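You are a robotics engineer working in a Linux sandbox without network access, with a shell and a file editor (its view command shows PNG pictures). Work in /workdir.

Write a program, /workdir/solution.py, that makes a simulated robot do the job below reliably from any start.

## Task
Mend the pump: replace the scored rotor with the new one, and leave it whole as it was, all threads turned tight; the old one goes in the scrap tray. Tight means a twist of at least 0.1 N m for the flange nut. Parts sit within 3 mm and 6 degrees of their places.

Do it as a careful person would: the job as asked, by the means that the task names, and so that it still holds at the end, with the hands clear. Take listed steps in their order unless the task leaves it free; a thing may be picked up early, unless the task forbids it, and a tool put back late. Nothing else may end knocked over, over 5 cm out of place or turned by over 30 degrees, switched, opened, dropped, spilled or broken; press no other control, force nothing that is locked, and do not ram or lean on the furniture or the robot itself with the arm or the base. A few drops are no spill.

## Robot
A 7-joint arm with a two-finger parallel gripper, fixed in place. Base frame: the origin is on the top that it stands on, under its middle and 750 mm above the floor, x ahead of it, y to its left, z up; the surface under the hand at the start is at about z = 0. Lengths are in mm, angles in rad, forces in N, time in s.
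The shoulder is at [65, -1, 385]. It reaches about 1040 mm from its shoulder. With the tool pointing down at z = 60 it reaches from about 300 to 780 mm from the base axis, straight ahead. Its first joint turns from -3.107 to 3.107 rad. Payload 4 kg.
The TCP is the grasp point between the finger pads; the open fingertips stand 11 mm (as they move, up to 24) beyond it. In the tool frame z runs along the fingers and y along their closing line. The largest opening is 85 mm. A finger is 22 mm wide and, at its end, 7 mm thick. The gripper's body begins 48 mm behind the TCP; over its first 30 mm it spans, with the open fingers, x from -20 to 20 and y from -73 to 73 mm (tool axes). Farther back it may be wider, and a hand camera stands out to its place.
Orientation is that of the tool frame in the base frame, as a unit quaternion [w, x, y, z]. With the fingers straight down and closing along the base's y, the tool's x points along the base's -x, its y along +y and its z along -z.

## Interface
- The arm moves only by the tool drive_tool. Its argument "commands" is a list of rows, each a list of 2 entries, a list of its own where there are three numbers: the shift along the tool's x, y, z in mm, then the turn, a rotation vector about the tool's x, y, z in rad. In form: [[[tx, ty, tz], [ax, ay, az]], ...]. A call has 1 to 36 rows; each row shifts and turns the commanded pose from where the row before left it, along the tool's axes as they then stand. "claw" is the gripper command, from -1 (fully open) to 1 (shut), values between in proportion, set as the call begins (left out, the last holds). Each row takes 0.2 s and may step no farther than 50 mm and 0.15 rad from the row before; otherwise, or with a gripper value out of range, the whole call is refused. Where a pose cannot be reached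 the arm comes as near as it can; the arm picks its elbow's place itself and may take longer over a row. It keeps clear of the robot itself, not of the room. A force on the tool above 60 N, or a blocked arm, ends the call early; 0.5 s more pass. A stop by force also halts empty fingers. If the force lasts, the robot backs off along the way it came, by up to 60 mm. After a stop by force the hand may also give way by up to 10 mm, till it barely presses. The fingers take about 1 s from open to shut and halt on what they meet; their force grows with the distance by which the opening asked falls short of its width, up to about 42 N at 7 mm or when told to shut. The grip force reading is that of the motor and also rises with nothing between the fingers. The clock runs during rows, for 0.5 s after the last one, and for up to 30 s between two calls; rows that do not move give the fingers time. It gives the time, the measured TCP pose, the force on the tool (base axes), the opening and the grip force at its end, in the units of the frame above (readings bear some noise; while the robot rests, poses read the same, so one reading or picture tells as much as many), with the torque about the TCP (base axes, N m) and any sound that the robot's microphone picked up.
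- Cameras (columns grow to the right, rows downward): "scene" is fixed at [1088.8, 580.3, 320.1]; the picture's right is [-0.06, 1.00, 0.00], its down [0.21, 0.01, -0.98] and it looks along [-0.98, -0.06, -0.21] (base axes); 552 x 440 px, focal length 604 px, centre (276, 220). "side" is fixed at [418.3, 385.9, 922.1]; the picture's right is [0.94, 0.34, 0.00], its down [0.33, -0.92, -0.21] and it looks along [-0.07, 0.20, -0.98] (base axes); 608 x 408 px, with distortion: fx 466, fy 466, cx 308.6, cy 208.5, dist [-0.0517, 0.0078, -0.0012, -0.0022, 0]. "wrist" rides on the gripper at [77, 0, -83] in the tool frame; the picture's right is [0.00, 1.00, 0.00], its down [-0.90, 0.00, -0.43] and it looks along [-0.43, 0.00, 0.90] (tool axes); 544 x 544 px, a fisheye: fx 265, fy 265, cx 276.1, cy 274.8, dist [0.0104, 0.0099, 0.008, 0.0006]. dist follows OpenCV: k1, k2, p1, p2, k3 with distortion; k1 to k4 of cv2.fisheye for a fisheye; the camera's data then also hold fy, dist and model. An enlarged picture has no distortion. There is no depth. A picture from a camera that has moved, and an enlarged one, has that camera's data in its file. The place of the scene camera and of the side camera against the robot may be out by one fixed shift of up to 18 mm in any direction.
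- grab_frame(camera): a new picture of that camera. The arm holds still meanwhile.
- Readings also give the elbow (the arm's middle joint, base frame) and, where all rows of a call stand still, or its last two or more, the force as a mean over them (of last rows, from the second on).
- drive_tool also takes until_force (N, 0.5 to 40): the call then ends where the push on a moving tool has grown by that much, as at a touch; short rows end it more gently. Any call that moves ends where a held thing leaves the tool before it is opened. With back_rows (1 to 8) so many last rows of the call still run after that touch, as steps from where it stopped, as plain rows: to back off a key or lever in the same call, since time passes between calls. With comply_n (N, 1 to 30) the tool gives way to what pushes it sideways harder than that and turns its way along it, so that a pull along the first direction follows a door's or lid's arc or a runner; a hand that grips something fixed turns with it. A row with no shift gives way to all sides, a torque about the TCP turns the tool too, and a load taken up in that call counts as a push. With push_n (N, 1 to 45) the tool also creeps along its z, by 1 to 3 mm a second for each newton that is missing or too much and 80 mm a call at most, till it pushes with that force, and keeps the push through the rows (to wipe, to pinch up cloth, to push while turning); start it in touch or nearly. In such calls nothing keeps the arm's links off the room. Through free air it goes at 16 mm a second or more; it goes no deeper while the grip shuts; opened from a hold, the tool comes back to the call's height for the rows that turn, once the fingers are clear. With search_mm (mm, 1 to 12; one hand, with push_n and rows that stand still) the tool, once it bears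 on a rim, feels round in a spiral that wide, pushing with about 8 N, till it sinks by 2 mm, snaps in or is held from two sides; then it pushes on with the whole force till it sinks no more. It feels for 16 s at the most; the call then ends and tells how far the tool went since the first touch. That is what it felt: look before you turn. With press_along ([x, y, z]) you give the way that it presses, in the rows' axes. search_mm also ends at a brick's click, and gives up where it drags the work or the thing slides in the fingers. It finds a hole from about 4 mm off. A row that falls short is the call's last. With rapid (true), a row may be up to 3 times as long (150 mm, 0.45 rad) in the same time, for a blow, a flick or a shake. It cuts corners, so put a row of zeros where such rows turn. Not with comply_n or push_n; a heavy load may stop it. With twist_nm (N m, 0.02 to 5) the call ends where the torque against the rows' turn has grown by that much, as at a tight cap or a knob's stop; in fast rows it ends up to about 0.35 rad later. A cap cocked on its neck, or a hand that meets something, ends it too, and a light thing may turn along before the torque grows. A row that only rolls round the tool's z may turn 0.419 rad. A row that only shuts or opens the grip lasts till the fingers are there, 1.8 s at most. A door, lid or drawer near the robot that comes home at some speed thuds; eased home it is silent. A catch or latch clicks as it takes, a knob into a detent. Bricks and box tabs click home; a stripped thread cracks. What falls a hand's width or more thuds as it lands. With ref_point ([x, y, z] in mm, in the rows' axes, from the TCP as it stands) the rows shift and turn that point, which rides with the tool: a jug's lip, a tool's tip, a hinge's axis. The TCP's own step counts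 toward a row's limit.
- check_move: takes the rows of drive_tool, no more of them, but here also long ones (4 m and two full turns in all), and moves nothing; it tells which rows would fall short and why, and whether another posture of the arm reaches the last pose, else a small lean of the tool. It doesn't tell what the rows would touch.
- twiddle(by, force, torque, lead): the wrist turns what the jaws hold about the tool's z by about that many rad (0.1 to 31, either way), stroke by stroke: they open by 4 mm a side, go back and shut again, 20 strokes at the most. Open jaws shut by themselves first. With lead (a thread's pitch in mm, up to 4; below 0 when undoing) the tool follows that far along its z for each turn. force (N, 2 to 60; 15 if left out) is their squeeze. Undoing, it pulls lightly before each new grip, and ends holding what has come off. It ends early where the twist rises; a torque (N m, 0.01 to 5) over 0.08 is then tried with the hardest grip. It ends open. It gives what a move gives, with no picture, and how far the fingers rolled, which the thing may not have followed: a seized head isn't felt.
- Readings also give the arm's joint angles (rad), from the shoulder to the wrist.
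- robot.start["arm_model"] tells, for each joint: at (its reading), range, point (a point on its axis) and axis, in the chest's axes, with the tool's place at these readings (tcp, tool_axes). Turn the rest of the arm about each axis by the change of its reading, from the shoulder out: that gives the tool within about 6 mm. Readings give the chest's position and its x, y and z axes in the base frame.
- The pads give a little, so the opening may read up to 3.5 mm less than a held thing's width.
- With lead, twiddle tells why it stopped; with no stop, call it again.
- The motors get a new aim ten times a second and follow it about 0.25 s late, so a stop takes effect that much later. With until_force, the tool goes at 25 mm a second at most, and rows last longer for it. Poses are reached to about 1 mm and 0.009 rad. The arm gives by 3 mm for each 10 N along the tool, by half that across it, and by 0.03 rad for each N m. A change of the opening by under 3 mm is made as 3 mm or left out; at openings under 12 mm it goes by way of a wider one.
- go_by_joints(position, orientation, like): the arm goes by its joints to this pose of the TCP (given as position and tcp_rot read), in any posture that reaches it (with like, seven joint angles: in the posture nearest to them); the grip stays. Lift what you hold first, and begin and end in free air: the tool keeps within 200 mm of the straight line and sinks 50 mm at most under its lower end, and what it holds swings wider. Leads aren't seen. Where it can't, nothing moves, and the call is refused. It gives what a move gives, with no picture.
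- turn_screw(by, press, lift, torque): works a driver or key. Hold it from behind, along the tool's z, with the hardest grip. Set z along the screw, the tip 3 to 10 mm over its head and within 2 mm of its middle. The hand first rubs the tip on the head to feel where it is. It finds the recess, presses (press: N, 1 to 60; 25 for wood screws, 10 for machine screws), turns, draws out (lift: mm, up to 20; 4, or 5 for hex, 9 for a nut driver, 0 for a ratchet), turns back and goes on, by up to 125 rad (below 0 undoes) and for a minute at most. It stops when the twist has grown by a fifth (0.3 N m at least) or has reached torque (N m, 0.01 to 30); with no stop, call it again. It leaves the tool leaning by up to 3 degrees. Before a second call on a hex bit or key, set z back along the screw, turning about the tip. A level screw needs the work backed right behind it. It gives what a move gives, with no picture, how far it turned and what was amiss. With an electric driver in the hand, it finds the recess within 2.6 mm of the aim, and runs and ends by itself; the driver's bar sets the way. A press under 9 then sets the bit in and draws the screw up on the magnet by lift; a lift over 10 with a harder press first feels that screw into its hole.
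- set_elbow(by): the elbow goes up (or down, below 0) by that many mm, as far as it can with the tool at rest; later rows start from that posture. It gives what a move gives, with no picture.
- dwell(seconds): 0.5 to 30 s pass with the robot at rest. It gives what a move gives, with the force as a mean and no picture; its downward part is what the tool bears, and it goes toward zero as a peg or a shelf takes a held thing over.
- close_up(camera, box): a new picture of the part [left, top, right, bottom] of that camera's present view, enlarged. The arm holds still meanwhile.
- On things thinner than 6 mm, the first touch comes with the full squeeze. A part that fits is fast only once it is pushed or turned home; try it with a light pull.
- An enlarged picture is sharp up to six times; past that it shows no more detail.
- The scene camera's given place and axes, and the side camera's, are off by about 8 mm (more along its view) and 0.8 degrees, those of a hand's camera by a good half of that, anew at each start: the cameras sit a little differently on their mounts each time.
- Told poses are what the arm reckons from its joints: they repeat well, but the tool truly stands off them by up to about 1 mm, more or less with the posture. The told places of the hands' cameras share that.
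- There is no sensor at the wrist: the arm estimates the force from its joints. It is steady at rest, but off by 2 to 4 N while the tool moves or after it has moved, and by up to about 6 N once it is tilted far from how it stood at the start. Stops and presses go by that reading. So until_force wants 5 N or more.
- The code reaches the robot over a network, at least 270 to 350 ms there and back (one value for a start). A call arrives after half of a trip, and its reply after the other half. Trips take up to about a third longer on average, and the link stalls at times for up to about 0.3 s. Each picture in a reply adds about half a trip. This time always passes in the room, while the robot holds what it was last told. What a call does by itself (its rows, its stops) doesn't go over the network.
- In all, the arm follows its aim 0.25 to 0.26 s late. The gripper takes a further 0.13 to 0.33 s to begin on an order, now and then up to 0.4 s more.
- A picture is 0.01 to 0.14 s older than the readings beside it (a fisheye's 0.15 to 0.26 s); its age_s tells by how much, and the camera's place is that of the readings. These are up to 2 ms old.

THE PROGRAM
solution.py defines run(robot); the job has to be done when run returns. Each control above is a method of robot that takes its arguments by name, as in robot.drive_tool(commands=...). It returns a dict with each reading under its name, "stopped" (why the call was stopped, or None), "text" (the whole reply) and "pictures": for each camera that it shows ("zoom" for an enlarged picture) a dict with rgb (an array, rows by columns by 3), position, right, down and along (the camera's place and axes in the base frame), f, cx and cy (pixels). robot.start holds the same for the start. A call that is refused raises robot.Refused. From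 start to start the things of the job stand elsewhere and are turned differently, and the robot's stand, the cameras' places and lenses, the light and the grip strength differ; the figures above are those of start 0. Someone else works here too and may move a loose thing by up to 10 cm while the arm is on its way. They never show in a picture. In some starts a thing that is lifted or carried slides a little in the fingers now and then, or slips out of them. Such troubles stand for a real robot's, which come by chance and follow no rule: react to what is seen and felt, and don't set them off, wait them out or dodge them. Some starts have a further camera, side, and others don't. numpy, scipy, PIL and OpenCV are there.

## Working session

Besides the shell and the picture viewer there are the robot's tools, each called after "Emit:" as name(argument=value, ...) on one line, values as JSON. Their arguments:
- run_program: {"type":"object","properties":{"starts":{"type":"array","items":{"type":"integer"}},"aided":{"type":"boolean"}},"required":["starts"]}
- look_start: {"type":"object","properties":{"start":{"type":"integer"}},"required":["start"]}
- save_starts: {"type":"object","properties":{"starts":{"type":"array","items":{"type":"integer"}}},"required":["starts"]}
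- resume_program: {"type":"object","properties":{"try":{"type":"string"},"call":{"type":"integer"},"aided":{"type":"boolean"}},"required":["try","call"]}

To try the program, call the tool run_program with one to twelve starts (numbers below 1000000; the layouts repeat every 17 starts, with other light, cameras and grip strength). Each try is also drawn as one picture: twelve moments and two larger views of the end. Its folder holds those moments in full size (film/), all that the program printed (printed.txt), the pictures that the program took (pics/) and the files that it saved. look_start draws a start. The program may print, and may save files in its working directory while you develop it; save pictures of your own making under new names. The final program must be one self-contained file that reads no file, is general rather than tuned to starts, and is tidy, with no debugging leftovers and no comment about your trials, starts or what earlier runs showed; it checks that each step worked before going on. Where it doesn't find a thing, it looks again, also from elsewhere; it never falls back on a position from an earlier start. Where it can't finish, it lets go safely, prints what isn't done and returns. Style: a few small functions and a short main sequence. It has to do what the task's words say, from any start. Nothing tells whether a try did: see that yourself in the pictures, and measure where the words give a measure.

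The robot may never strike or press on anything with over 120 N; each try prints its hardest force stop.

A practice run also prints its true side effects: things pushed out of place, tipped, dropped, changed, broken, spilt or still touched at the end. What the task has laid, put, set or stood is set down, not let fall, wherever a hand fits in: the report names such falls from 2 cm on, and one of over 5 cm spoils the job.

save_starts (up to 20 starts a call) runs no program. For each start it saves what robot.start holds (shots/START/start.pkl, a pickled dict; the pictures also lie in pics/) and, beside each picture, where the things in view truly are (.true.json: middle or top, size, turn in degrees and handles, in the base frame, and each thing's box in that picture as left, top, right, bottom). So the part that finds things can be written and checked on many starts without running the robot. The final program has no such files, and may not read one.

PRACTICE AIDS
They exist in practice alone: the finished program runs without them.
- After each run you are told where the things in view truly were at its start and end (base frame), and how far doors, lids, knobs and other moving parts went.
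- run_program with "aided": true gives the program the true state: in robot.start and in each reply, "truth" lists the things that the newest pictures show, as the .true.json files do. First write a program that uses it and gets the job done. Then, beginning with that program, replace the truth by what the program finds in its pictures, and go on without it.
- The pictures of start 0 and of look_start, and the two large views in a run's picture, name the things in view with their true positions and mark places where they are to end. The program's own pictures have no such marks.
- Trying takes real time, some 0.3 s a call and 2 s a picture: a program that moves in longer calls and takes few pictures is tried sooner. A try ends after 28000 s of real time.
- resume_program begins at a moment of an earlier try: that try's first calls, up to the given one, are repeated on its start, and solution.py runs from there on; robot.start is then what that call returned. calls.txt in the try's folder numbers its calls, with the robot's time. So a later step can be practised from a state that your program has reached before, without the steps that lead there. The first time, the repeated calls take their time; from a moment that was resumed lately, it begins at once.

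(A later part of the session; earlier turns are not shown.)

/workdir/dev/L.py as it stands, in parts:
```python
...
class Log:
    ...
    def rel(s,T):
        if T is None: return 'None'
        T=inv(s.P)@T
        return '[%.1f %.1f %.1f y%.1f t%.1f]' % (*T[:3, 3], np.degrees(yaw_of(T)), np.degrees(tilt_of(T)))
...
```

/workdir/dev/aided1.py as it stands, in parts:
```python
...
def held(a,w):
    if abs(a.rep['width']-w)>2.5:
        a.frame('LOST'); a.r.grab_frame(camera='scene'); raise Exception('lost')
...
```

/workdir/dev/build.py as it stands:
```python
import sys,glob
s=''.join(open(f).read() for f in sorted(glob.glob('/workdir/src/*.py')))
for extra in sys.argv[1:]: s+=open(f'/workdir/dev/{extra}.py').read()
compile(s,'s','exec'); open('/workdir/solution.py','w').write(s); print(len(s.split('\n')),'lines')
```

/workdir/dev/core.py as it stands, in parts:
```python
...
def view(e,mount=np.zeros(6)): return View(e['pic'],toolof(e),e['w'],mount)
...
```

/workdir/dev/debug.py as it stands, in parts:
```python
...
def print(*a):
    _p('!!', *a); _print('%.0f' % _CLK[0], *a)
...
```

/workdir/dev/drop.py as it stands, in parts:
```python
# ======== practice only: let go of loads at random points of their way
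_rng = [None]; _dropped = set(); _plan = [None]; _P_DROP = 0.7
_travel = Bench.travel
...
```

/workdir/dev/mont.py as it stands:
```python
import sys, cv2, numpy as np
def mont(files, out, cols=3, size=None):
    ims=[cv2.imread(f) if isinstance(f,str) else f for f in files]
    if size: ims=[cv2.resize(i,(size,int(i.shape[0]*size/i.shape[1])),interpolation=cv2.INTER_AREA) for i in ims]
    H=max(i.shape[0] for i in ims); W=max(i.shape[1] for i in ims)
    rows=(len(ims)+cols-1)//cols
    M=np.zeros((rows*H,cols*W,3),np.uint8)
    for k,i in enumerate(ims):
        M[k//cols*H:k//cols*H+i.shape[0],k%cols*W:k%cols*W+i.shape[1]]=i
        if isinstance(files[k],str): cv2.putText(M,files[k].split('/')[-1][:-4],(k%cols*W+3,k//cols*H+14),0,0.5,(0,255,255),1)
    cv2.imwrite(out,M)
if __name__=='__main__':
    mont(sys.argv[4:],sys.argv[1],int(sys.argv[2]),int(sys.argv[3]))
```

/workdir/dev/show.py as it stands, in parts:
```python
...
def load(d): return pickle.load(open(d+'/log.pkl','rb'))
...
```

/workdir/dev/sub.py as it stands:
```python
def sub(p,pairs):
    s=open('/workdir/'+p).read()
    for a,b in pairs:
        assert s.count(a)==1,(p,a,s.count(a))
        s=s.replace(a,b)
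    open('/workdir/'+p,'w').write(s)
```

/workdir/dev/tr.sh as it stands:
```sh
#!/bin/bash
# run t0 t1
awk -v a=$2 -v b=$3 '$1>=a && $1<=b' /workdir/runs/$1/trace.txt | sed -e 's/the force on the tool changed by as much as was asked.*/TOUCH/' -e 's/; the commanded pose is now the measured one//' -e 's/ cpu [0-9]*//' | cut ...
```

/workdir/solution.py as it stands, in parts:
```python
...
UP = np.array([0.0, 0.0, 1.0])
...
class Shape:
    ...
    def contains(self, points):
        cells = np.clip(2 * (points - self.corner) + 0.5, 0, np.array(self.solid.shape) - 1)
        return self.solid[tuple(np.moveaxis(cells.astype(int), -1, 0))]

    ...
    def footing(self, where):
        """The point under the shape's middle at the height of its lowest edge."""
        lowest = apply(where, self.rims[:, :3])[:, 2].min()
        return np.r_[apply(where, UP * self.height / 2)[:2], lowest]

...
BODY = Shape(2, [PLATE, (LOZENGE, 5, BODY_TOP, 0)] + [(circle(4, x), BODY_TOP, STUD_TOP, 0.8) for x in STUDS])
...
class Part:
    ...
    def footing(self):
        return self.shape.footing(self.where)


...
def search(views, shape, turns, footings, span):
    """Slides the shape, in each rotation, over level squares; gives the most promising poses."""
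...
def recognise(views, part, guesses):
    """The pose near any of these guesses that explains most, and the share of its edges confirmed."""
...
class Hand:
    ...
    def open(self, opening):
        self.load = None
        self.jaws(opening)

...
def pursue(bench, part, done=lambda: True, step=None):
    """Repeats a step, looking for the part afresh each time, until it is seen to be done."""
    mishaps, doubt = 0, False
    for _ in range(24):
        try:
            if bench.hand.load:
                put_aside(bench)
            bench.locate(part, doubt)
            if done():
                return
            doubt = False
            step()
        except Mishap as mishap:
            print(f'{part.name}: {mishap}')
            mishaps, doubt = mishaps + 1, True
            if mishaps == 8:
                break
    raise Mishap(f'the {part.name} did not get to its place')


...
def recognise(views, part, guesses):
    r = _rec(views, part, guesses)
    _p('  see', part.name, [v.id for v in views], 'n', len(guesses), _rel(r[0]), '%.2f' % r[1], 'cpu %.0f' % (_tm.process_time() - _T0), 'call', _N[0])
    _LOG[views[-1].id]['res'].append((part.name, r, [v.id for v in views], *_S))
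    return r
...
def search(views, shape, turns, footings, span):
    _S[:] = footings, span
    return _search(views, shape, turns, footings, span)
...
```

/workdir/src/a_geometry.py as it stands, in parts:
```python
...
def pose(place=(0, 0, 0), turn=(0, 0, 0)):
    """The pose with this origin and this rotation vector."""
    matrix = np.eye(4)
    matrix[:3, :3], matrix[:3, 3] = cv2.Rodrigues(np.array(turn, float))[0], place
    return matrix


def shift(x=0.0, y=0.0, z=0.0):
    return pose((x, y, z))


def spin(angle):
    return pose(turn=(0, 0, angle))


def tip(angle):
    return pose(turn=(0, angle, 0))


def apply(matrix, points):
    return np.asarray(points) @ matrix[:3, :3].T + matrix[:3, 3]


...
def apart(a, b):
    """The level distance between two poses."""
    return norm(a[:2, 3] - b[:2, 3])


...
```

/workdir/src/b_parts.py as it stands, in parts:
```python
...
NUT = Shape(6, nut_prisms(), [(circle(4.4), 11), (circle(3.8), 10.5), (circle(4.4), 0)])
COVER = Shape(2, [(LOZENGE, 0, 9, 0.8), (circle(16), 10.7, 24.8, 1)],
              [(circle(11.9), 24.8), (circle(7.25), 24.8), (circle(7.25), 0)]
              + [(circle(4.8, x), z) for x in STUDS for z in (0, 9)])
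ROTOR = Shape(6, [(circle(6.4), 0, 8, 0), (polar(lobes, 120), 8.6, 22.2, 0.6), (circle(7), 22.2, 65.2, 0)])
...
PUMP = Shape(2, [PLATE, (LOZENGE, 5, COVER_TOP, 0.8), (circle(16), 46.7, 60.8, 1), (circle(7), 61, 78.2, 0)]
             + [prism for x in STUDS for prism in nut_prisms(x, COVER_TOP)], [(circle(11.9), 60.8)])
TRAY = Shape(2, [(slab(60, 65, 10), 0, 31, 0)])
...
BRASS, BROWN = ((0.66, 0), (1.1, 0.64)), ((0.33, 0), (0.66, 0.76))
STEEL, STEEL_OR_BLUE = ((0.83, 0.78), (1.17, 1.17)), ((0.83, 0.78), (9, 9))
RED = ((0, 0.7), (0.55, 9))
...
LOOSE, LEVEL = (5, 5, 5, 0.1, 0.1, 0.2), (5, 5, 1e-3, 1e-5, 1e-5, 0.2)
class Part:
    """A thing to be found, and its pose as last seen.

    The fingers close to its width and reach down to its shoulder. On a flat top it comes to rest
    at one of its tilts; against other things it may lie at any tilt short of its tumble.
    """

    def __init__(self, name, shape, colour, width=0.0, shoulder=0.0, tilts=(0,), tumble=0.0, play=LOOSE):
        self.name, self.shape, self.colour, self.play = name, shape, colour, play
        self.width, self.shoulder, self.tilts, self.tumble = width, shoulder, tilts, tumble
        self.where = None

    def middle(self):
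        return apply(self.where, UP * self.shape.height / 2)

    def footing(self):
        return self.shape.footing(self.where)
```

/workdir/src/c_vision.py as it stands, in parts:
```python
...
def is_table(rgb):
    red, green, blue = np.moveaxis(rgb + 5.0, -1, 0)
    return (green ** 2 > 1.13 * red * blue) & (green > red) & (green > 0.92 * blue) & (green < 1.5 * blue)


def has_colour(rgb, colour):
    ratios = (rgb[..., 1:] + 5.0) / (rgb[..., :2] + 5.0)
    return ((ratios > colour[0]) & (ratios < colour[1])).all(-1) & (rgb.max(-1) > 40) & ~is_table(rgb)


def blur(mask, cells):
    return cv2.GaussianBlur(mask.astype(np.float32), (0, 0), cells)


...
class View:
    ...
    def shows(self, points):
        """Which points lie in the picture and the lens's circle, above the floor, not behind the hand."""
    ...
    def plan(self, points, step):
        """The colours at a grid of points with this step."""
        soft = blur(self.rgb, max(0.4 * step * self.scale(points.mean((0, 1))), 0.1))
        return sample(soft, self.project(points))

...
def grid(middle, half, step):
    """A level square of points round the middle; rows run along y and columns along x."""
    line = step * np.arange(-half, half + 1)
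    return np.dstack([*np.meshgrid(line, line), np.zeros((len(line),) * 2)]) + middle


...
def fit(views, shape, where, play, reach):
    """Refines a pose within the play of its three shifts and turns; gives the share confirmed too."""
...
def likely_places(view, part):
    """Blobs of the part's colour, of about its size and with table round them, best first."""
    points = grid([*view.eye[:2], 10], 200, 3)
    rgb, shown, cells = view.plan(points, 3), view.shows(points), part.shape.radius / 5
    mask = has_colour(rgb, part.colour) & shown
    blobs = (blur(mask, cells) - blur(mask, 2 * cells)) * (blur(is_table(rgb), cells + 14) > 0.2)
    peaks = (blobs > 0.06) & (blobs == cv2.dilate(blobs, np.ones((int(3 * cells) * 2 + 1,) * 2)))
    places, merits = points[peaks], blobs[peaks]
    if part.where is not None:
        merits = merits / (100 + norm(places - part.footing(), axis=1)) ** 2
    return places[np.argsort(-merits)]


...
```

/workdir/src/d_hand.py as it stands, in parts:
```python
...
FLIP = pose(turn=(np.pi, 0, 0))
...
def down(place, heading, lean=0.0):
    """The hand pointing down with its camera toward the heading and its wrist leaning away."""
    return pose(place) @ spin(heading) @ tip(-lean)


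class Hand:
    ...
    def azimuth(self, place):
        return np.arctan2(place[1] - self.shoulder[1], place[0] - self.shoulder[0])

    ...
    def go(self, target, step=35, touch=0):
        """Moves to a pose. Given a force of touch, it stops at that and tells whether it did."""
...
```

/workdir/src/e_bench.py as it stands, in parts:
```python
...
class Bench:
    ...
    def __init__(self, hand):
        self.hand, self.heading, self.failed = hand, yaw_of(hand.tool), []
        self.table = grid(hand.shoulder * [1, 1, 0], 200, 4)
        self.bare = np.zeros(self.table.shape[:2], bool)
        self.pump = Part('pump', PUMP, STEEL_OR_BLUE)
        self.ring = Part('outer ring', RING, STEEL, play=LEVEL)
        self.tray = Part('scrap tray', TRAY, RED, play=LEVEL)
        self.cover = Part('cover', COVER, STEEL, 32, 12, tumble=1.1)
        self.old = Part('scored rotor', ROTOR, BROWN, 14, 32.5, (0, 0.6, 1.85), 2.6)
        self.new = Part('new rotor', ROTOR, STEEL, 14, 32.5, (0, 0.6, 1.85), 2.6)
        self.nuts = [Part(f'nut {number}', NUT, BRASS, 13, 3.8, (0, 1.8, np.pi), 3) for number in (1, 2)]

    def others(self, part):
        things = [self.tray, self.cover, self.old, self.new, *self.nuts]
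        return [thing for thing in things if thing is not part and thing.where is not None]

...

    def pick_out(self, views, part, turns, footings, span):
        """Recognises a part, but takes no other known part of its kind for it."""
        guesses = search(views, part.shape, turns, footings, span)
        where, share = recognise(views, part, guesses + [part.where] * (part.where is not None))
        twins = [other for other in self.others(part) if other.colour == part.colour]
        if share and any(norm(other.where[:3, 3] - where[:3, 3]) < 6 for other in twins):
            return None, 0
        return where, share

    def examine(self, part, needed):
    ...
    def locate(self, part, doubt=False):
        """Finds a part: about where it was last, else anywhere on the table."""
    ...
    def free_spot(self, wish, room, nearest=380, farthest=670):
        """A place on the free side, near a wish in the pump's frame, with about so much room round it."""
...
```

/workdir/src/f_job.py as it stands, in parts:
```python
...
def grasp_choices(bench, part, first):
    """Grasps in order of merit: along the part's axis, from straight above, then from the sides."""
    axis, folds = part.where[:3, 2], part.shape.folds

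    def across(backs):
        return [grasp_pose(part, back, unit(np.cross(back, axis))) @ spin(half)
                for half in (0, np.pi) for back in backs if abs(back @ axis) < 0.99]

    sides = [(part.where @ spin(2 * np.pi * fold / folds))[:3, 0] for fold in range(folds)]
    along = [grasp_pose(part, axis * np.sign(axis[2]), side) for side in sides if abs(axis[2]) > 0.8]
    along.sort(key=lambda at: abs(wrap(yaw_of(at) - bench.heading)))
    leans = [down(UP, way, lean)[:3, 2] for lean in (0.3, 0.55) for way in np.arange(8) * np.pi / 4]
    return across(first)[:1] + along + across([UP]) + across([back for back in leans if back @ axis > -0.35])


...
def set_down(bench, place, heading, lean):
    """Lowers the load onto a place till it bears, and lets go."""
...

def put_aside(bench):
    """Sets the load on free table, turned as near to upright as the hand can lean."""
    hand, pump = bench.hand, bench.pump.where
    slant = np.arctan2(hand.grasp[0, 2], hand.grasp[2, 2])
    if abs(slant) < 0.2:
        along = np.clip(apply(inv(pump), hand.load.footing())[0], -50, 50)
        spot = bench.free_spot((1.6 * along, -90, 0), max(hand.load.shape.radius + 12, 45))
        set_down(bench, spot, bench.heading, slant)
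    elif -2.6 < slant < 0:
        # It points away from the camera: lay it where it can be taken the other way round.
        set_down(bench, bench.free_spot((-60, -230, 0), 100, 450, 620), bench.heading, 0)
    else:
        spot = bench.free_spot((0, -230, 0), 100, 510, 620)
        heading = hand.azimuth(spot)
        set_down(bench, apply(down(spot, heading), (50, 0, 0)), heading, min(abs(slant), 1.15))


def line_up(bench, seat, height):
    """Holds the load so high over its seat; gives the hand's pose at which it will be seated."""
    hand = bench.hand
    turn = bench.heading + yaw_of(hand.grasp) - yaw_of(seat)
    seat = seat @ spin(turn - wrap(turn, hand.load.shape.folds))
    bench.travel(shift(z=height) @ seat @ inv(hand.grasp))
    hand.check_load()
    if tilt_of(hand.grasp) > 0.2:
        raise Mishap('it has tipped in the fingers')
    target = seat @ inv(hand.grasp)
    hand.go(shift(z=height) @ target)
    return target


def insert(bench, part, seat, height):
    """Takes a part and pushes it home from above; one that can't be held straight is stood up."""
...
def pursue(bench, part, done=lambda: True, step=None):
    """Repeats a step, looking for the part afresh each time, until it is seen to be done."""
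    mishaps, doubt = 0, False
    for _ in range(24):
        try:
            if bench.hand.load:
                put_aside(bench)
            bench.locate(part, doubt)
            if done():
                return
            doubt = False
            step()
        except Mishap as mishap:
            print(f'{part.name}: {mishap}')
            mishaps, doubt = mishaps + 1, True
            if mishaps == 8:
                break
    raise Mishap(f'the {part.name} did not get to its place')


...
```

```bash
cd /workdir/dev; cat > w5.py <<'EOF'
from L import *
import glob,os,collections
runs=[os.path.basename(p) for p in sorted(glob.glob('/workdir/runs/017_*')+glob.glob('/workdir/runs/031_*'))]
def variants(view,shape,colour,cache):
    if not cache:
        points = grid([*view.eye[:2], 10], 200, 3); cache+= [points,view.plan(points, 3), view.shows(points)]
    points,rgb,shown=cache; cells=shape.radius/5
    mask = has_colour(rgb, colour) & shown; T=is_table(rgb)
    b1=blur(mask,cells); dog=b1-blur(mask,2*cells); broad=blur(T,cells+14)
    def peaks(m,w=1.5,thr=0.05):
        pk=(dog>thr)&(broad>0.2)&(m==cv2.dilate(m,np.ones((int(w*cells)*2+1,)*2))); return points[pk][np.argsort(-m[pk])]
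    out={'old':peaks(dog*(broad>0.2),3,0.06)}
    for nm,TT in (('T',T),('Ts',T&shown)):
        ring=2*blur(TT,1.4*cells)-blur(TT,cells)
        for fl in (0.1,0.3):
            out[f'{nm} ring{fl}']=peaks(dog*(fl+ring)**2)
        out[f'{nm} ring.2^3']=peaks(dog*(0.2+ring)**3)
        out[f'{nm} plain']=peaks(dog*(0.1+blur(TT,1.5*cells))**2)
        out[f'{nm} ring.1 thr.03']=peaks(dog*(0.1+ring)**2,thr=0.03)
    return out
R=collections.defaultdict(list)
for r in runs:
    g=Log(r); P=g.P if g.P is not None else pose((325,537,0))@spin(np.pi/4)
    first={}; now={}
    for i,e in enumerate(g.L):
        for n,rr,ids,*_ in e['res']:
            if rr[1]>0.6 and len(ids)==2 and n not in first: first[n]=(i,rr[0])
    stop=first['nut 1'][0] if 'nut 1' in first else len(g.L)
    for i,e in enumerate(g.L):
        for n,rr,ids,*_ in e['res']:
            if rr[1]>0.6: now[n]=rr[0] if rr[0][2,3]<5 else None
        if e['pic'].get('model')!='fisheye': continue
        if i>=stop and e['tool'][2,3]<250: continue
        v=g.v(i); cache=[]
        todo=(('pump',PUMP,STEEL_OR_BLUE,P,60),('rotor',ROTOR,STEEL,first.get('new rotor',(0,None))[1],30),('tray',TRAY,RED,first.get('scrap tray',(0,None))[1],60)) if i<stop else (('nut',NUT,BRASS,now.get('nut 2'),15),('cover',COVER,STEEL,now.get('cover'),40))
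        for n,sh,col,W,tol in todo:
            if W is None or not v.shows(apply(W,[(0,0,10)])).all(): continue
            for k,pl in variants(v,sh,col,cache).items():
                d=norm(pl[:,:2]-W[:2,3],axis=1); ok=np.flatnonzero(d<tol)
                R[n,k].append((ok[0] if len(ok) else 99,d[ok[0]] if len(ok) else np.nan,len(pl)))
for k,x in R.items():
    x=np.array(x); print(k,len(x),'top1 %.2f top3 %.2f top6 %.2f any %.2f'%tuple((x[:,0]<t).mean() for t in (1,3,6,99)),'err %.0f %.0f'%(np.nanmean(x[:,1]),np.nanmax(x[:,1])),'n %.0f'%x[:,2].mean())
EOF
time python3 w5.py 2>&1 | grep -v Warn
```

```text
  x=np.array(x); print(k,len(x),'top1 %.2f top3 %.2f top6 %.2f any %.2f'%tuple((x[:,0]<t).mean() for t in (1,3,6,99)),'err %.0f %.0f'%(np.nanmean(x[:,1]),np.nanmax(x[:,1])),'n %.0f'%x[:,2].mean())
  x=np.array(x); print(k,len(x),'top1 %.2f top3 %.2f top6 %.2f any %.2f'%tuple((x[:,0]<t).mean() for t in (1,3,6,99)),'err %.0f %.0f'%(np.nanmean(x[:,1]),np.nanmax(x[:,1])),'n %.0f'%x[:,2].mean())
('pump', 'old') 110 top1 0.04 top3 0.31 top6 0.59 any 0.64 err 14 39 n 5
('pump', 'T ring0.1') 110 top1 0.93 top3 0.99 top6 0.99 any 0.99 err 19 48 n 6
('pump', 'T ring0.3') 110 top1 0.86 top3 0.97 top6 0.98 any 0.98 err 18 42 n 6
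('pump', 'T ring.2^3') 110 top1 0.94 top3 0.99 top6 0.99 any 0.99 err 21 52 n 6
('pump', 'T plain') 110 top1 0.91 top3 0.99 top6 0.99 any 0.99 err 24 56 n 6
('pump', 'T ring.1 thr.03') 110 top1 0.93 top3 0.99 top6 0.99 any 0.99 err 19 48 n 6
('pump', 'Ts ring0.1') 110 top1 0.94 top3 0.99 top6 0.99 any 0.99 err 19 48 n 6
('pump', 'Ts ring0.3') 110 top1 0.91 top3 0.98 top6 0.99 any 0.99 err 18 50 n 6
('pump', 'Ts ring.2^3') 110 top1 0.94 top3 0.99 top6 0.99 any 0.99 err 21 55 n 6
('pump', 'Ts plain') 110 top1 0.94 top3 0.99 top6 0.99 any 0.99 err 24 59 n 6
('pump', 'Ts ring.1 thr.03') 110 top1 0.94 top3 0.99 top6 0.99 any 0.99 err 19 48 n 6
('rotor', 'old') 101 top1 0.70 top3 0.94 top6 0.96 any 0.96 err 6 16 n 21
('rotor', 'T ring0.1') 101 top1 0.91 top3 1.00 top6 1.00 any 1.00 err 5 13 n 26
('rotor', 'T ring0.3') 101 top1 0.91 top3 1.00 top6 1.00 any 1.00 err 5 16 n 26
('rotor', 'T ring.2^3') 101 top1 0.89 top3 1.00 top6 1.00 any 1.00 err 5 13 n 26
('rotor', 'T plain') 101 top1 0.83 top3 1.00 top6 1.00 any 1.00 err 5 15 n 26
('rotor', 'T ring.1 thr.03') 101 top1 0.91 top3 1.00 top6 1.00 any 1.00 err 5 13 n 30
('rotor', 'Ts ring0.1') 101 top1 0.91 top3 1.00 top6 1.00 any 1.00 err 5 13 n 26
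('rotor', 'Ts ring0.3') 101 top1 0.91 top3 1.00 top6 1.00 any 1.00 err 5 16 n 26
('rotor', 'Ts ring.2^3') 101 top1 0.90 top3 1.00 top6 1.00 any 1.00 err 5 13 n 26
('rotor', 'Ts plain') 101 top1 0.86 top3 1.00 top6 1.00 any 1.00 err 5 15 n 25
('rotor', 'Ts ring.1 thr.03') 101 top1 0.91 top3 1.00 top6 1.00 any 1.00 err 5 13 n 29
('tray', 'old') 98 top1 0.76 top3 0.97 top6 0.97 any 0.97 err 14 49 n 1
('tray', 'T ring0.1') 98 top1 0.98 top3 0.98 top6 0.98 any 0.98 err 19 48 n 1
('tray', 'T ring0.3') 98 top1 0.98 top3 0.98 top6 0.98 any 0.98 err 18 48 n 1
('tray', 'T ring.2^3') 98 top1 0.98 top3 0.98 top6 0.98 any 0.98 err 21 51 n 1
('tray', 'T plain') 98 top1 0.96 top3 0.96 top6 0.96 any 0.96 err 26 60 n 1
('tray', 'T ring.1 thr.03') 98 top1 0.98 top3 0.98 top6 0.98 any 0.98 err 19 48 n 2
('tray', 'Ts ring0.1') 98 top1 0.98 top3 0.98 top6 0.98 any 0.98 err 19 54 n 1
('tray', 'Ts ring0.3') 98 top1 0.98 top3 0.98 top6 0.98 any 0.98 err 18 52 n 1
('tray', 'Ts ring.2^3') 98 top1 0.98 top3 0.98 top6 0.98 any 0.98 err 21 59 n 1
('tray', 'Ts plain') 98 top1 0.93 top3 0.93 top6 0.93 any 0.93 err 24 57 n 1
('tray', 'Ts ring.1 thr.03') 98 top1 0.98 top3 0.98 top6 0.98 any 0.98 err 19 54 n 2
('nut', 'old') 3 top1 0.00 top3 0.67 top6 1.00 any 1.00 err 4 5 n 12
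('nut', 'T ring0.1') 3 top1 0.67 top3 1.00 top6 1.00 any 1.00 err 4 5 n 17
('nut', 'T ring0.3') 3 top1 0.67 top3 1.00 top6 1.00 any 1.00 err 4 5 n 17
('nut', 'T ring.2^3') 3 top1 0.67 top3 1.00 top6 1.00 any 1.00 err 4 5 n 17
('nut', 'T plain') 3 top1 0.67 top3 1.00 top6 1.00 any 1.00 err 5 7 n 17
('nut', 'T ring.1 thr.03') 3 top1 0.67 top3 1.00 top6 1.00 any 1.00 err 4 5 n 17
('nut', 'Ts ring0.1') 3 top1 0.67 top3 1.00 top6 1.00 any 1.00 err 4 5 n 17
('nut', 'Ts ring0.3') 3 top1 0.67 top3 1.00 top6 1.00 any 1.00 err 4 5 n 17
('nut', 'Ts ring.2^3') 3 top1 0.67 top3 1.00 top6 1.00 any 1.00 err 4 5 n 17
('nut', 'Ts plain') 3 top1 0.67 top3 1.00 top6 1.00 any 1.00 err 5 7 n 17
('nut', 'Ts ring.1 thr.03') 3 top1 0.67 top3 1.00 top6 1.00 any 1.00 err 4 5 n 17
('cover', 'old') 1 top1 0.00 top3 0.00 top6 0.00 any 0.00 err nan nan n 5
('cover', 'T ring0.1') 1 top1 1.00 top3 1.00 top6 1.00 any 1.00 err 11 11 n 11
('cover', 'T ring0.3') 1 top1 1.00 top3 1.00 top6 1.00 any 1.00 err 9 9 n 10
('cover', 'T ring.2^3') 1 top1 1.00 top3 1.00 top6 1.00 any 1.00 err 11 11 n 10
('cover', 'T plain') 1 top1 1.00 top3 1.00 top6 1.00 any 1.00 err 13 13 n 10
('cover', 'T ring.1 thr.03') 1 top1 1.00 top3 1.00 top6 1.00 any 1.00 err 11 11 n 11
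('cover', 'Ts ring0.1') 1 top1 1.00 top3 1.00 top6 1.00 any 1.00 err 11 11 n 10
('cover', 'Ts ring0.3') 1 top1 1.00 top3 1.00 top6 1.00 any 1.00 err 9 9 n 10
('cover', 'Ts ring.2^3') 1 top1 1.00 top3 1.00 top6 1.00 any 1.00 err 11 11 n 10
('cover', 'Ts plain') 1 top1 1.00 top3 1.00 top6 1.00 any 1.00 err 13 13 n 9
('cover', 'Ts ring.1 thr.03') 1 top1 1.00 top3 1.00 top6 1.00 any 1.00 err 11 11 n 11
real	0m32.246s
user	0m30.566s
sys	0m0.673s
```

```bash
cd /workdir; cat > /tmp/ed2.py <<'EOF'
import sys; sys.path.insert(0,'/workdir/dev')
from sub import sub
sub('src/c_vision.py',[
("""    mask = has_colour(rgb, part.colour) & shown
    blobs = (blur(mask, cells) - blur(mask, 2 * cells)) * (blur(is_table(rgb), cells + 14) > 0.2)
    peaks = (blobs > 0.06) & (blobs == cv2.dilate(blobs, np.ones((int(3 * cells) * 2 + 1,) * 2)))
    places, merits = points[peaks], blobs[peaks]
""","""    mask, table = has_colour(rgb, part.colour) & shown, is_table(rgb)
    blobs = blur(mask, cells) - blur(mask, 2 * cells)
    merit = blobs * (0.1 + 2 * blur(table, 1.4 * cells) - blur(table, cells)) ** 2
    peaks = merit == cv2.dilate(merit, np.ones((int(1.5 * cells) * 2 + 1,) * 2))
    peaks &= (blobs > 0.05) & (blur(table, cells + 14) > 0.2)
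    places, merits = points[peaks], merit[peaks]
"""),
])
sub('src/b_parts.py',[
("""    The fingers close to its width and reach down to its shoulder. On a flat top it comes to rest
    at one of its tilts; against other things it may lie at any tilt short of its tumble.
""","""    The fingers close to the first of its widths, or to the last if it is upside down, and reach
    down to its shoulder. On a flat top it comes to rest at one of its tilts; against other things
    it may lie at any tilt short of its tumble.
"""),
("colour, width=0.0, shoulder","colour, widths=(), shoulder"),
("self.width, self.shoulder, self.tilts, self.tumble = width, shoulder","self.widths, self.shoulder, self.tilts, self.tumble = widths, shoulder"),
("""    def middle(self):
""","""    @property
    def upturned(self):
        return self.where[2, 2] < -0.8

    @property
    def width(self):
        return self.widths[-1 if self.upturned else 0]

    def middle(self):
"""),
])
sub('src/e_bench.py',[
("STEEL, 32, 12, tumble=1.1)","STEEL, (32, 80), 12, (0, np.pi), 1.1)"),
("BROWN, 14, 32.5","BROWN, (14,), 32.5"),
("STEEL, 14, 32.5","STEEL, (14,), 32.5"),
("BRASS, 13, 3.8","BRASS, (13,), 3.8"),
("""        twins = [other for other in self.others(part) if other.colour == part.colour]
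        if share and any(norm(other.where[:3, 3] - where[:3, 3]) < 6 for other in twins):
""","""        twins = [other for other in self.others(part) if other.shape is part.shape]
        if share and any(apart(other.where, where) < 6 for other in twins):
"""),
])
sub('src/f_job.py',[
("""    axis, folds = part.where[:3, 2], part.shape.folds

""","""    axis, folds = part.where[:3, 2], part.shape.folds
    if part.shape is COVER and part.upturned:
        turns = [half + skew for skew in (0, -0.3, 0.3) for half in (0, np.pi)]
        return [part.where @ shift(z=4.5) @ FLIP @ spin(turn) @ tip(0.5) for turn in turns]

"""),
("""def put_aside(bench):
""","""def turn_over(bench):
    \"\"\"Stands the upturned cover on one end, past upright, and draws the fingers from under it.\"\"\"
    hand, spot = bench.hand, bench.free_spot((0, -230, 0), 100, 580, 650)
    heading = hand.azimuth(spot) + 0.3
    set_down(bench, apply(down(spot, heading), (50, 0, 0)), heading, 1.45)
    hand.go(hand.tool @ shift(z=75), step=4)


def put_aside(bench):
"""),
("""    elif -2.6 < slant < 0:
""","""    elif hand.load.shape is COVER and slant > 2:
        turn_over(bench)
    elif -2.6 < slant < 0:
"""),
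])
EOF
python3 /tmp/ed2.py; grep -n "^19[5-9] " runs/031_start824/calls.txt | cut -c1-150
```

```text
195:195 671.6 s drive_tool
196:196 673.8 s drive_tool
197:197 675.7 s drive_tool
198:198 677.1 s drive_tool
199:199 678.8 s drive_tool
```

Emit:
save_starts(starts=[824])

```text
shots/824: start.pkl, pics/000_scene.true.json, pics/000_wrist.true.json, pics/000_side.true.json
```

```bash
cd /workdir; python3 dev/mkresume.py 031_start824:198:take_off_cover: ; sed -i 's/for _ in range(24):/for _ in range(5):/' solution.py
```

```text
1226 lines
031_start824:198:take_off_cover: 677.1 {'cover': '[-0.1 0.4 35.8 y-180.0 t0.1]', 'scored rotor': '[0.0 0.0 13.0 y-0.0 t0.0]', 'nut 1': '[-81.5 -94.4 -1.6 y-0.3 t0.5]', 'nut 2': '[81.8 -94.8 -1.4 y59.5 t0.5]', 'new rotor': '[-210.8 104.8 0.3 y-18.3 t0.1]', 'scrap tray': '[200.1 20.1 -0.0 y-180.0 t0.0]', 'pump': '[0.0 0.0 0.0 y-0.0 t0.0]'}
```

Emit:
resume_program(try="031_start824", call=198)

```text
start 824: the program ran to its end; ended at 737 s after 36 calls; force stops 6, the hardest at 74 N; side effects: none; picture: runs/033_start824/film.png
truly, at the start (base frame, mm): new rotor middle [-4.0, 427.0, 33.0], turned -153.0 degrees; pump cover middle [219.0, 502.0, 49.0], turned 45.0 degrees; flange nut middle [184.0, 467.0, 51.0], turned 45.0 degrees; flange nut middle [254.0, 537.0, 51.0], turned 45.0 degrees; scored rotor middle [219.0, 502.0, 46.0], turned 45.0 degrees; pump scrap top [346.0, 658.0, 4.0], turned 45.0 degrees
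truly, at the end (base frame, mm): outer rotor middle [217.0, 500.0, 29.0], turned 45.0 degrees; new rotor middle [-4.0, 427.0, 33.0], turned -153.0 degrees; pump cover middle [363.0, 360.0, 13.0], turned 85.0 degrees; flange nut middle [228.0, 377.0, 5.0], turned -135.0 degrees; flange nut middle [344.0, 493.0, 5.0], turned 105.0 degrees; scored rotor middle [219.0, 502.0, 46.0], turned 45.0 degrees; pump scrap top [346.0, 658.0, 4.0], turned 45.0 degrees; scrap tray middle [346.0, 658.0, 16.0], turned 45.0 degrees; leaflet middle [113.0, 773.0, 133.0], turned 58.0 degrees; red flat connector middle [-109.0, 223.0, 8.0], turned -45.0 degrees; bolt middle [516.0, 827.0, 9.0], turned 45.0 degrees
728 cover: stopped in row 4: the force on the tool passed its limit at 60 N (the readings are from after the stop); the commanded pose is now the measured one
730 cover: stopped in row 4: the force on the tool passed its limit at 73 N (the readings are from after the stop); the commanded pose is now the measured one
732 cover: stopped in row 4: the force on the tool passed its limit at 70 N (the readings are from after the stop); the commanded pose is now the measured one
733 cover: stopped in row 4: the force on the tool passed its limit at 74 N (the readings are from after the stop); the commanded pose is now the measured one
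735 cover: stopped in row 4: the force on the tool passed its limit at 70 N (the readings are from after the stop); the commanded pose is now the measured one
735 Stopped, as the cover did not get to its place. Not done: take off cover.
737 The hand is not clear: stopped in row 4: the force on the tool passed its limit at 73 N (the readings are from after the stop); the commanded pose is now the measured one
cpu 4
```

```bash
cd /workdir; dev/tr.sh 033_start824 0 9999 200; sed -n '215,235p' runs/033_start824/calls.txt; ls runs/033_start824/film
```

```text
689   see cover [0, 1] n 18 [0.2 -0.5 28.5 y-0.4 t0.7] 0.39 call 208
698   see cover [2, 3] n 40 [0.1 0.5 35.2 y180.0 t179.7] 0.63 call 214
707   see cover [4, 5] n 18 [0.0 0.5 35.5 y-0.0 t179.7] 0.67 call 220
710   plan [0.0 0.5 31.0 y180.0 t28.7] in part [0.0 -0.0 4.5 y-180.0 t151.4] call 222
727   shut 80.0 21.8 [-1.4, -1.6, 2.2] [-0.6 0.0 32.3 y-179.6 t28.8]
727  hold cover [-2.1 -0.5 2.5 y179.9 t151.2] w 80.0 21.8 call 228
728    call 229 [-0.6 0.2 32.9 y-179.7 t27.4] F [1.5, 2.2, -2.3] w 80.0 21.9 stopped in row 4: the force on the tool passed its limit at 60 N (the readings are from after the stop) []
728 !! cover: stopped in row 4: the force on the tool passed its limit at 60 N (the readings are from after the stop)
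730    call 230 [-0.6 0.3 33.7 y-180.0 t25.9] F [-1.8, 2.4, -3.7] w 80.0 22.2 stopped in row 4: the force on the tool passed its limit at 73 N (the readings are from after the stop) []
730 !! cover: stopped in row 4: the force on the tool passed its limit at 73 N (the readings are from after the stop)
732    call 231 [-0.6 0.3 34.2 y179.8 t24.4] F [-0.6, 1.5, -4.0] w 80.0 22.4 stopped in row 4: the force on the tool passed its limit at 70 N (the readings are from after the stop) []
732 !! cover: stopped in row 4: the force on the tool passed its limit at 70 N (the readings are from after the stop)
733    call 232 [-0.5 0.2 34.7 y179.4 t22.8] F [0.9, -0.4, -5.0] w 80.0 21.3 stopped in row 4: the force on the tool passed its limit at 74 N (the readings are from after the stop) []
733 !! cover: stopped in row 4: the force on the tool passed its limit at 74 N (the readings are from after the stop)
735    call 233 [-0.4 0.3 35.2 y179.4 t21.2] F [-1.6, 0.9, -2.3] w 80.0 21.9 stopped in row 4: the force on the tool passed its limit at 70 N (the readings are from after the stop) []
735 !! cover: stopped in row 4: the force on the tool passed its limit at 70 N (the readings are from after the stop)
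735 !! Stopped, as the cover did not get to its place. Not done: take off cover.
737    call 234 [-0.1 0.5 35.5 y179.1 t19.6] F [1.3, 0.1, -5.8] w 80.0 22.3 stopped in row 4: the force on the tool passed its limit at 73 N (the readings are from after the stop) []
737 !! The hand is not clear: stopped in row 4: the force on the tool passed its limit at 73 N (the readings are from after the stop)
215 701.6 s drive_tool
216 703.0 s dwell
217 703.4 s close_up
218 705.3 s drive_tool
219 706.7 s dwell
220 707.1 s close_up
221 709.5 s dwell
222 709.9 s grab_frame
223 711.2 s drive_tool
224 719.2 s drive_tool
225 720.9 s drive_tool
226 722.5 s drive_tool
227 724.8 s drive_tool
228 726.7 s drive_tool
229 728.4 s drive_tool
230 730.0 s drive_tool
231 731.7 s drive_tool
232 733.4 s drive_tool
233 735.0 s drive_tool
234 736.6 s drive_tool
00_0s.png
01_24s.png
02_42s.png
03_66s.png
04_87s.png
05_106s.png
06_125s.png
07_211s.png
08_353s.png
09_495s.png
10_651s.png
11_737s.png
```

View /workdir/runs/033_start824/film.png

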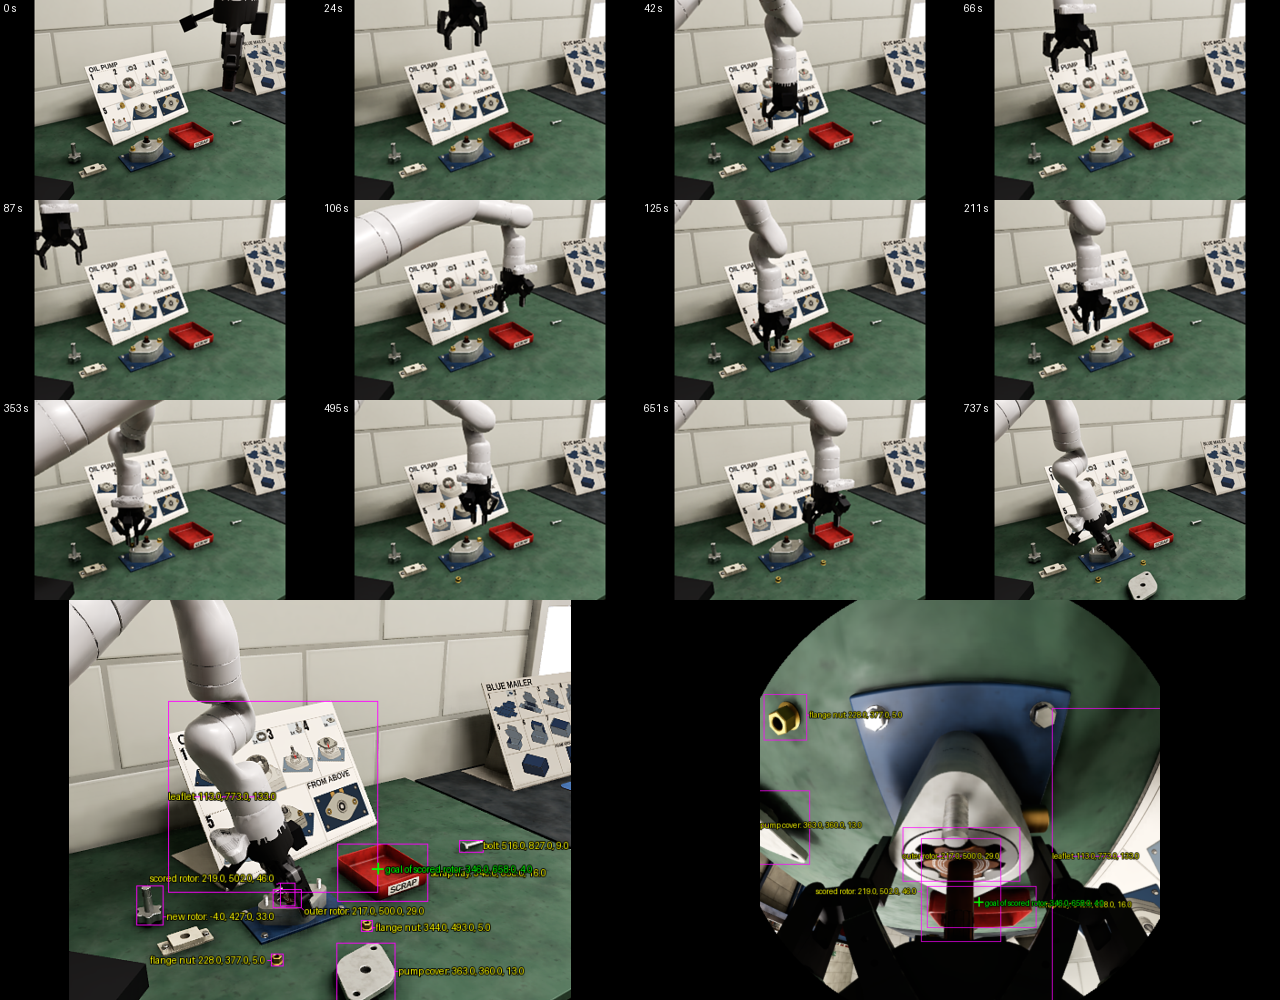

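```bash
cd /workdir; cat > /tmp/ed3.py <<'EOF'
import sys; sys.path.insert(0,'/workdir/dev')
from sub import sub
sub('src/e_bench.py',[
('''    def pick_out(self, views, part, turns, footings, span):
        """Recognises a part, but takes no other known part of its kind for it."""
        guesses = search(views, part.shape, turns, footings, span)
        where, share = recognise(views, part, guesses + [part.where] * (part.where is not None))
        twins = [other for other in self.others(part) if other.shape is part.shape]
        if share and any(apart(other.where, where) < 6 for other in twins):
            return None, 0
        return where, share
''','''    def mistaken(self, part, where):
        """Whether this is the pose of a look-alike: the part's twin or, for the cover, the pump's body."""
        if part.shape is COVER:
            return BODY.contains(apply(inv(self.pump.where) @ where, 4 * UP))
        return any(other.shape is part.shape and apart(other.where, where) < 6 for other in self.others(part))

    def pick_out(self, views, part, turns, footings, span):
        """Recognises a part among the results of a search, and takes no look-alike for it."""
        guesses = search(views, part.shape, turns, footings, span) + [part.where] * (part.where is not None)
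        where, share = recognise(views, part, [guess for guess in guesses if not self.mistaken(part, guess)])
        return (None, 0) if share and self.mistaken(part, where) else (where, share)
'''),
])
sub('src/f_job.py',[
('''def line_up(bench, seat, height):
''','''def free_hand(bench):
    """Puts aside what is held. If that fails, lowers it where it is till it bears, and lets go."""
    hand = bench.hand
    try:
        if hand.load:
            put_aside(bench)
    except Mishap:
        if hand.load:
            hand.go(shift(z=-hand.load.footing()[2] - 7) @ hand.tool, step=3, touch=6)
            hand.open(hand.opening + 14)


def line_up(bench, seat, height):
'''),
('''            if bench.hand.load:
                put_aside(bench)
            bench.locate(part, doubt)
''','''            free_hand(bench)
            bench.locate(part, doubt)
'''),
('''        if bench.hand.load:
            put_aside(bench)
        bench.hand.go(shift(z=max(220''','''        free_hand(bench)
        bench.hand.go(shift(z=max(220'''),
])
EOF
python3 /tmp/ed3.py; python3 dev/mkresume.py 031_start824:198:take_off_cover: ; sed -i 's/for _ in range(24):/for _ in range(5):/' solution.py
```

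```text
1239 lines
031_start824:198:take_off_cover: 677.1 {'cover': '[-0.1 0.4 35.8 y-180.0 t0.1]', 'scored rotor': '[0.0 0.0 13.0 y-0.0 t0.0]', 'nut 1': '[-81.5 -94.4 -1.6 y-0.3 t0.5]', 'nut 2': '[81.8 -94.8 -1.4 y59.5 t0.5]', 'new rotor': '[-210.8 104.8 0.3 y-18.3 t0.1]', 'scrap tray': '[200.1 20.1 -0.0 y-180.0 t0.0]', 'pump': '[0.0 0.0 0.0 y-0.0 t0.0]'}
```

Emit:
resume_program(try="031_start824", call=198)

```text
start 824: the program ran to its end; ended at 836 s after 74 calls; force stops 0; side effects: none; picture: runs/034_start824/film.png
truly, at the start (base frame, mm): new rotor middle [-4.0, 427.0, 33.0], turned -153.0 degrees; pump cover middle [219.0, 502.0, 49.0], turned 45.0 degrees; flange nut middle [184.0, 467.0, 51.0], turned 45.0 degrees; flange nut middle [254.0, 537.0, 51.0], turned 45.0 degrees; scored rotor middle [219.0, 502.0, 46.0], turned 45.0 degrees; pump scrap top [346.0, 658.0, 4.0], turned 45.0 degrees
truly, at the end (base frame, mm): outer rotor middle [217.0, 500.0, 29.0], turned 45.0 degrees; new rotor middle [-4.0, 427.0, 33.0], turned -153.0 degrees; pump cover middle [489.0, 422.0, 13.0], turned -125.0 degrees; flange nut middle [228.0, 377.0, 5.0], turned -135.0 degrees; flange nut middle [344.0, 493.0, 5.0], turned 105.0 degrees; scored rotor middle [219.0, 502.0, 46.0], turned 45.0 degrees; pump scrap top [346.0, 658.0, 4.0], turned 45.0 degrees; scrap tray middle [346.0, 658.0, 16.0], turned 45.0 degrees
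832 The pump is mended.
cpu 43
```

```bash
cd /workdir; dev/tr.sh 034_start824 0 9999 200
```

```text
689   see cover [0, 1] n 18 [0.2 -0.7 28.8 y-0.5 t0.8] 0.39 call 208
698   see cover [2, 3] n 18 [0.1 0.3 27.0 y0.1 t0.1] 0.42 call 214
698   see cover [2, 3] n 126 [-0.1 2.2 27.5 y-0.8 t14.1] 0.38 call 214
735   see cover [4, 5] n 18 [0.6 -1.6 30.2 y-1.5 t1.8] 0.32 call 220
745   see cover [7] n 15 [-0.3 -0.4 36.6 y-179.9 t179.1] 0.72 call 226
748   see cover [8] n 30 [1.5 -203.2 22.2 y-139.7 t179.8] 0.89 call 228
759   see cover [9, 10] n 40 [1.2 -202.0 23.7 y-139.6 t179.3] 0.92 call 235
769   see cover [11, 12] n 18 [1.1 -201.7 23.1 y-139.6 t179.6] 0.92 call 241
772   plan [1.0 -201.6 18.6 y40.4 t28.7] in part [0.0 0.0 4.5 y-180.0 t151.4] call 243
785   shut 79.7 21.3 [0.2, 0.2, -0.8] [1.0 -202.0 19.0 y40.3 t28.9]
785  hold cover [-1.8 0.2 3.7 y-180.0 t151.2] w 79.7 21.3 call 248
798    call 253 [174.8 -241.5 62.6 y16.0 t83.3] F [1.3, -0.2, 0.3] w 79.7 21.5 stopped in row 9: TOUCH
822   see cover [14, 15] n 40 [134.4 -247.4 -0.8 y10.3 t0.2] 0.79 call 265
832   see cover [16, 17] n 18 [134.3 -247.3 -1.1 y10.2 t0.1] 0.86 call 271
832 DONE cover call 271
832 !! The pump is mended.
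```

View /workdir/runs/034_start824/film/11_836s.png

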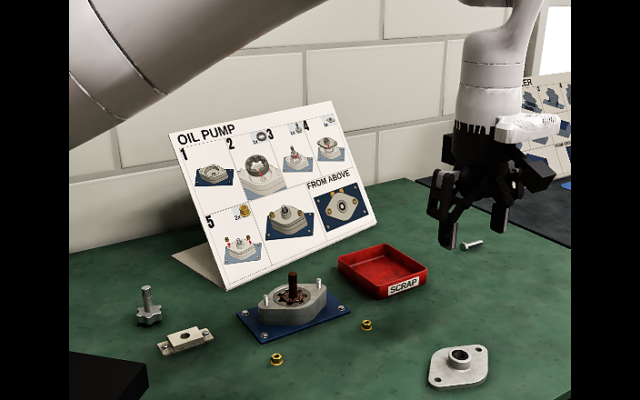

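```bash
cd /workdir/dev; cat > w6.py <<'EOF'
from L import *
import glob,os
runs=[os.path.basename(p) for p in sorted(glob.glob('/workdir/runs/031_*'))]
part=Part('cover',COVER,STEEL,(32,80),12,(0,np.pi),1.1)
for r in runs[::2]:
    g=Log(r)
    for i,e in enumerate(g.L):
        for n,rr,ids,*_ in e['res']:
            if n=='cover' and len(ids)==2 and rr[1]>0.6:
                vs=[g.v(k) for k in ids]; out=[]
                for w in (rr[0], rr[0]@shift(z=9)@pose(turn=(np.pi,0,0))):
                    f=fit(vs,COVER,w,LOOSE,5); f=fit(vs,COVER,f.where,LOOSE,2); out.append('%.2f %d merit %.0f'%(f.share,f.edges,f.edges*(f.share-.35)))
                print(r,g.rel(rr[0]),out)
EOF
python3 w6.py; cd ..; sed -i 's/_P_DROP = 0.7/_P_DROP = 0.4/' dev/drop.py; python3 dev/build.py debug drop
```

```text
031_start1026 [-0.2 0.0 36.4 y-179.8 t0.2] ['0.76 710 merit 288', '0.73 415 merit 160']
031_start1026 [-0.6 -129.4 -0.6 y0.1 t0.1] ['0.91 698 merit 389', '0.83 415 merit 200']
031_start1026 [-0.5 -129.8 -0.1 y0.1 t0.2] ['0.90 698 merit 387', '0.81 405 merit 188']
031_start1026 [2.7 -195.8 -0.5 y5.0 t0.1] ['0.77 634 merit 266', '0.88 357 merit 190']
031_start1026 [2.6 -195.8 0.0 y-175.0 t0.2] ['0.89 691 merit 375', '0.79 405 merit 178']
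031_start1026 [0.2 -0.3 36.0 y179.8 t0.2] ['0.74 688 merit 271', '0.68 413 merit 137']
031_start117 [-0.1 -0.0 36.1 y0.1 t0.2] ['0.79 717 merit 318', '0.75 419 merit 167']
031_start117 [-37.2 -165.6 -0.5 y-179.9 t0.2] ['0.92 705 merit 401', '0.83 408 merit 197']
031_start117 [-37.2 -165.7 -0.5 y-179.9 t0.2] ['0.94 707 merit 420', '0.82 413 merit 195']
031_start117 [0.5 -0.1 35.7 y-179.9 t0.1] ['0.80 710 merit 318', '0.76 409 merit 168']
031_start218 [-0.0 0.1 36.0 y0.1 t0.1] ['0.81 716 merit 329', '0.76 414 merit 168']
031_start218 [-1.3 -124.0 0.2 y-180.0 t0.1] ['0.91 700 merit 389', '0.81 413 merit 188']
031_start218 [-1.4 -123.9 -0.3 y-0.0 t0.1] ['0.93 693 merit 401', '0.81 410 merit 190']
031_start218 [0.3 0.6 36.1 y179.9 t0.1] ['0.81 713 merit 329', '0.71 420 merit 153']
031_start420 [-0.1 0.0 36.2 y-180.0 t0.2] ['0.79 713 merit 312', '0.75 409 merit 162']
031_start420 [-20.7 -150.9 0.3 y-179.9 t0.1] ['0.86 706 merit 359', '0.73 405 merit 154']
031_start420 [-20.7 -150.6 -0.3 y-179.9 t0.1] ['0.89 714 merit 385', '0.78 402 merit 173']
031_start420 [0.5 0.6 36.3 y-0.0 t0.2] ['0.79 716 merit 316', '0.71 405 merit 146']
031_start622 [0.1 0.3 35.5 y-180.0 t0.3] ['0.77 718 merit 300', '0.75 417 merit 167']
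031_start622 [-2.3 -124.5 -1.0 y-180.0 t0.1] ['0.86 705 merit 359', '0.83 417 merit 202']
031_start622 [-2.4 -124.5 -0.9 y-180.0 t0.1] ['0.90 710 merit 392', '0.83 415 merit 200']
031_start622 [0.7 -0.3 35.6 y-0.1 t0.1] ['0.70 742 merit 260', '0.72 425 merit 155']
031_start824 [-0.1 0.4 35.8 y-180.0 t0.1] ['0.75 705 merit 280', '0.75 417 merit 168']
1250 lines
```

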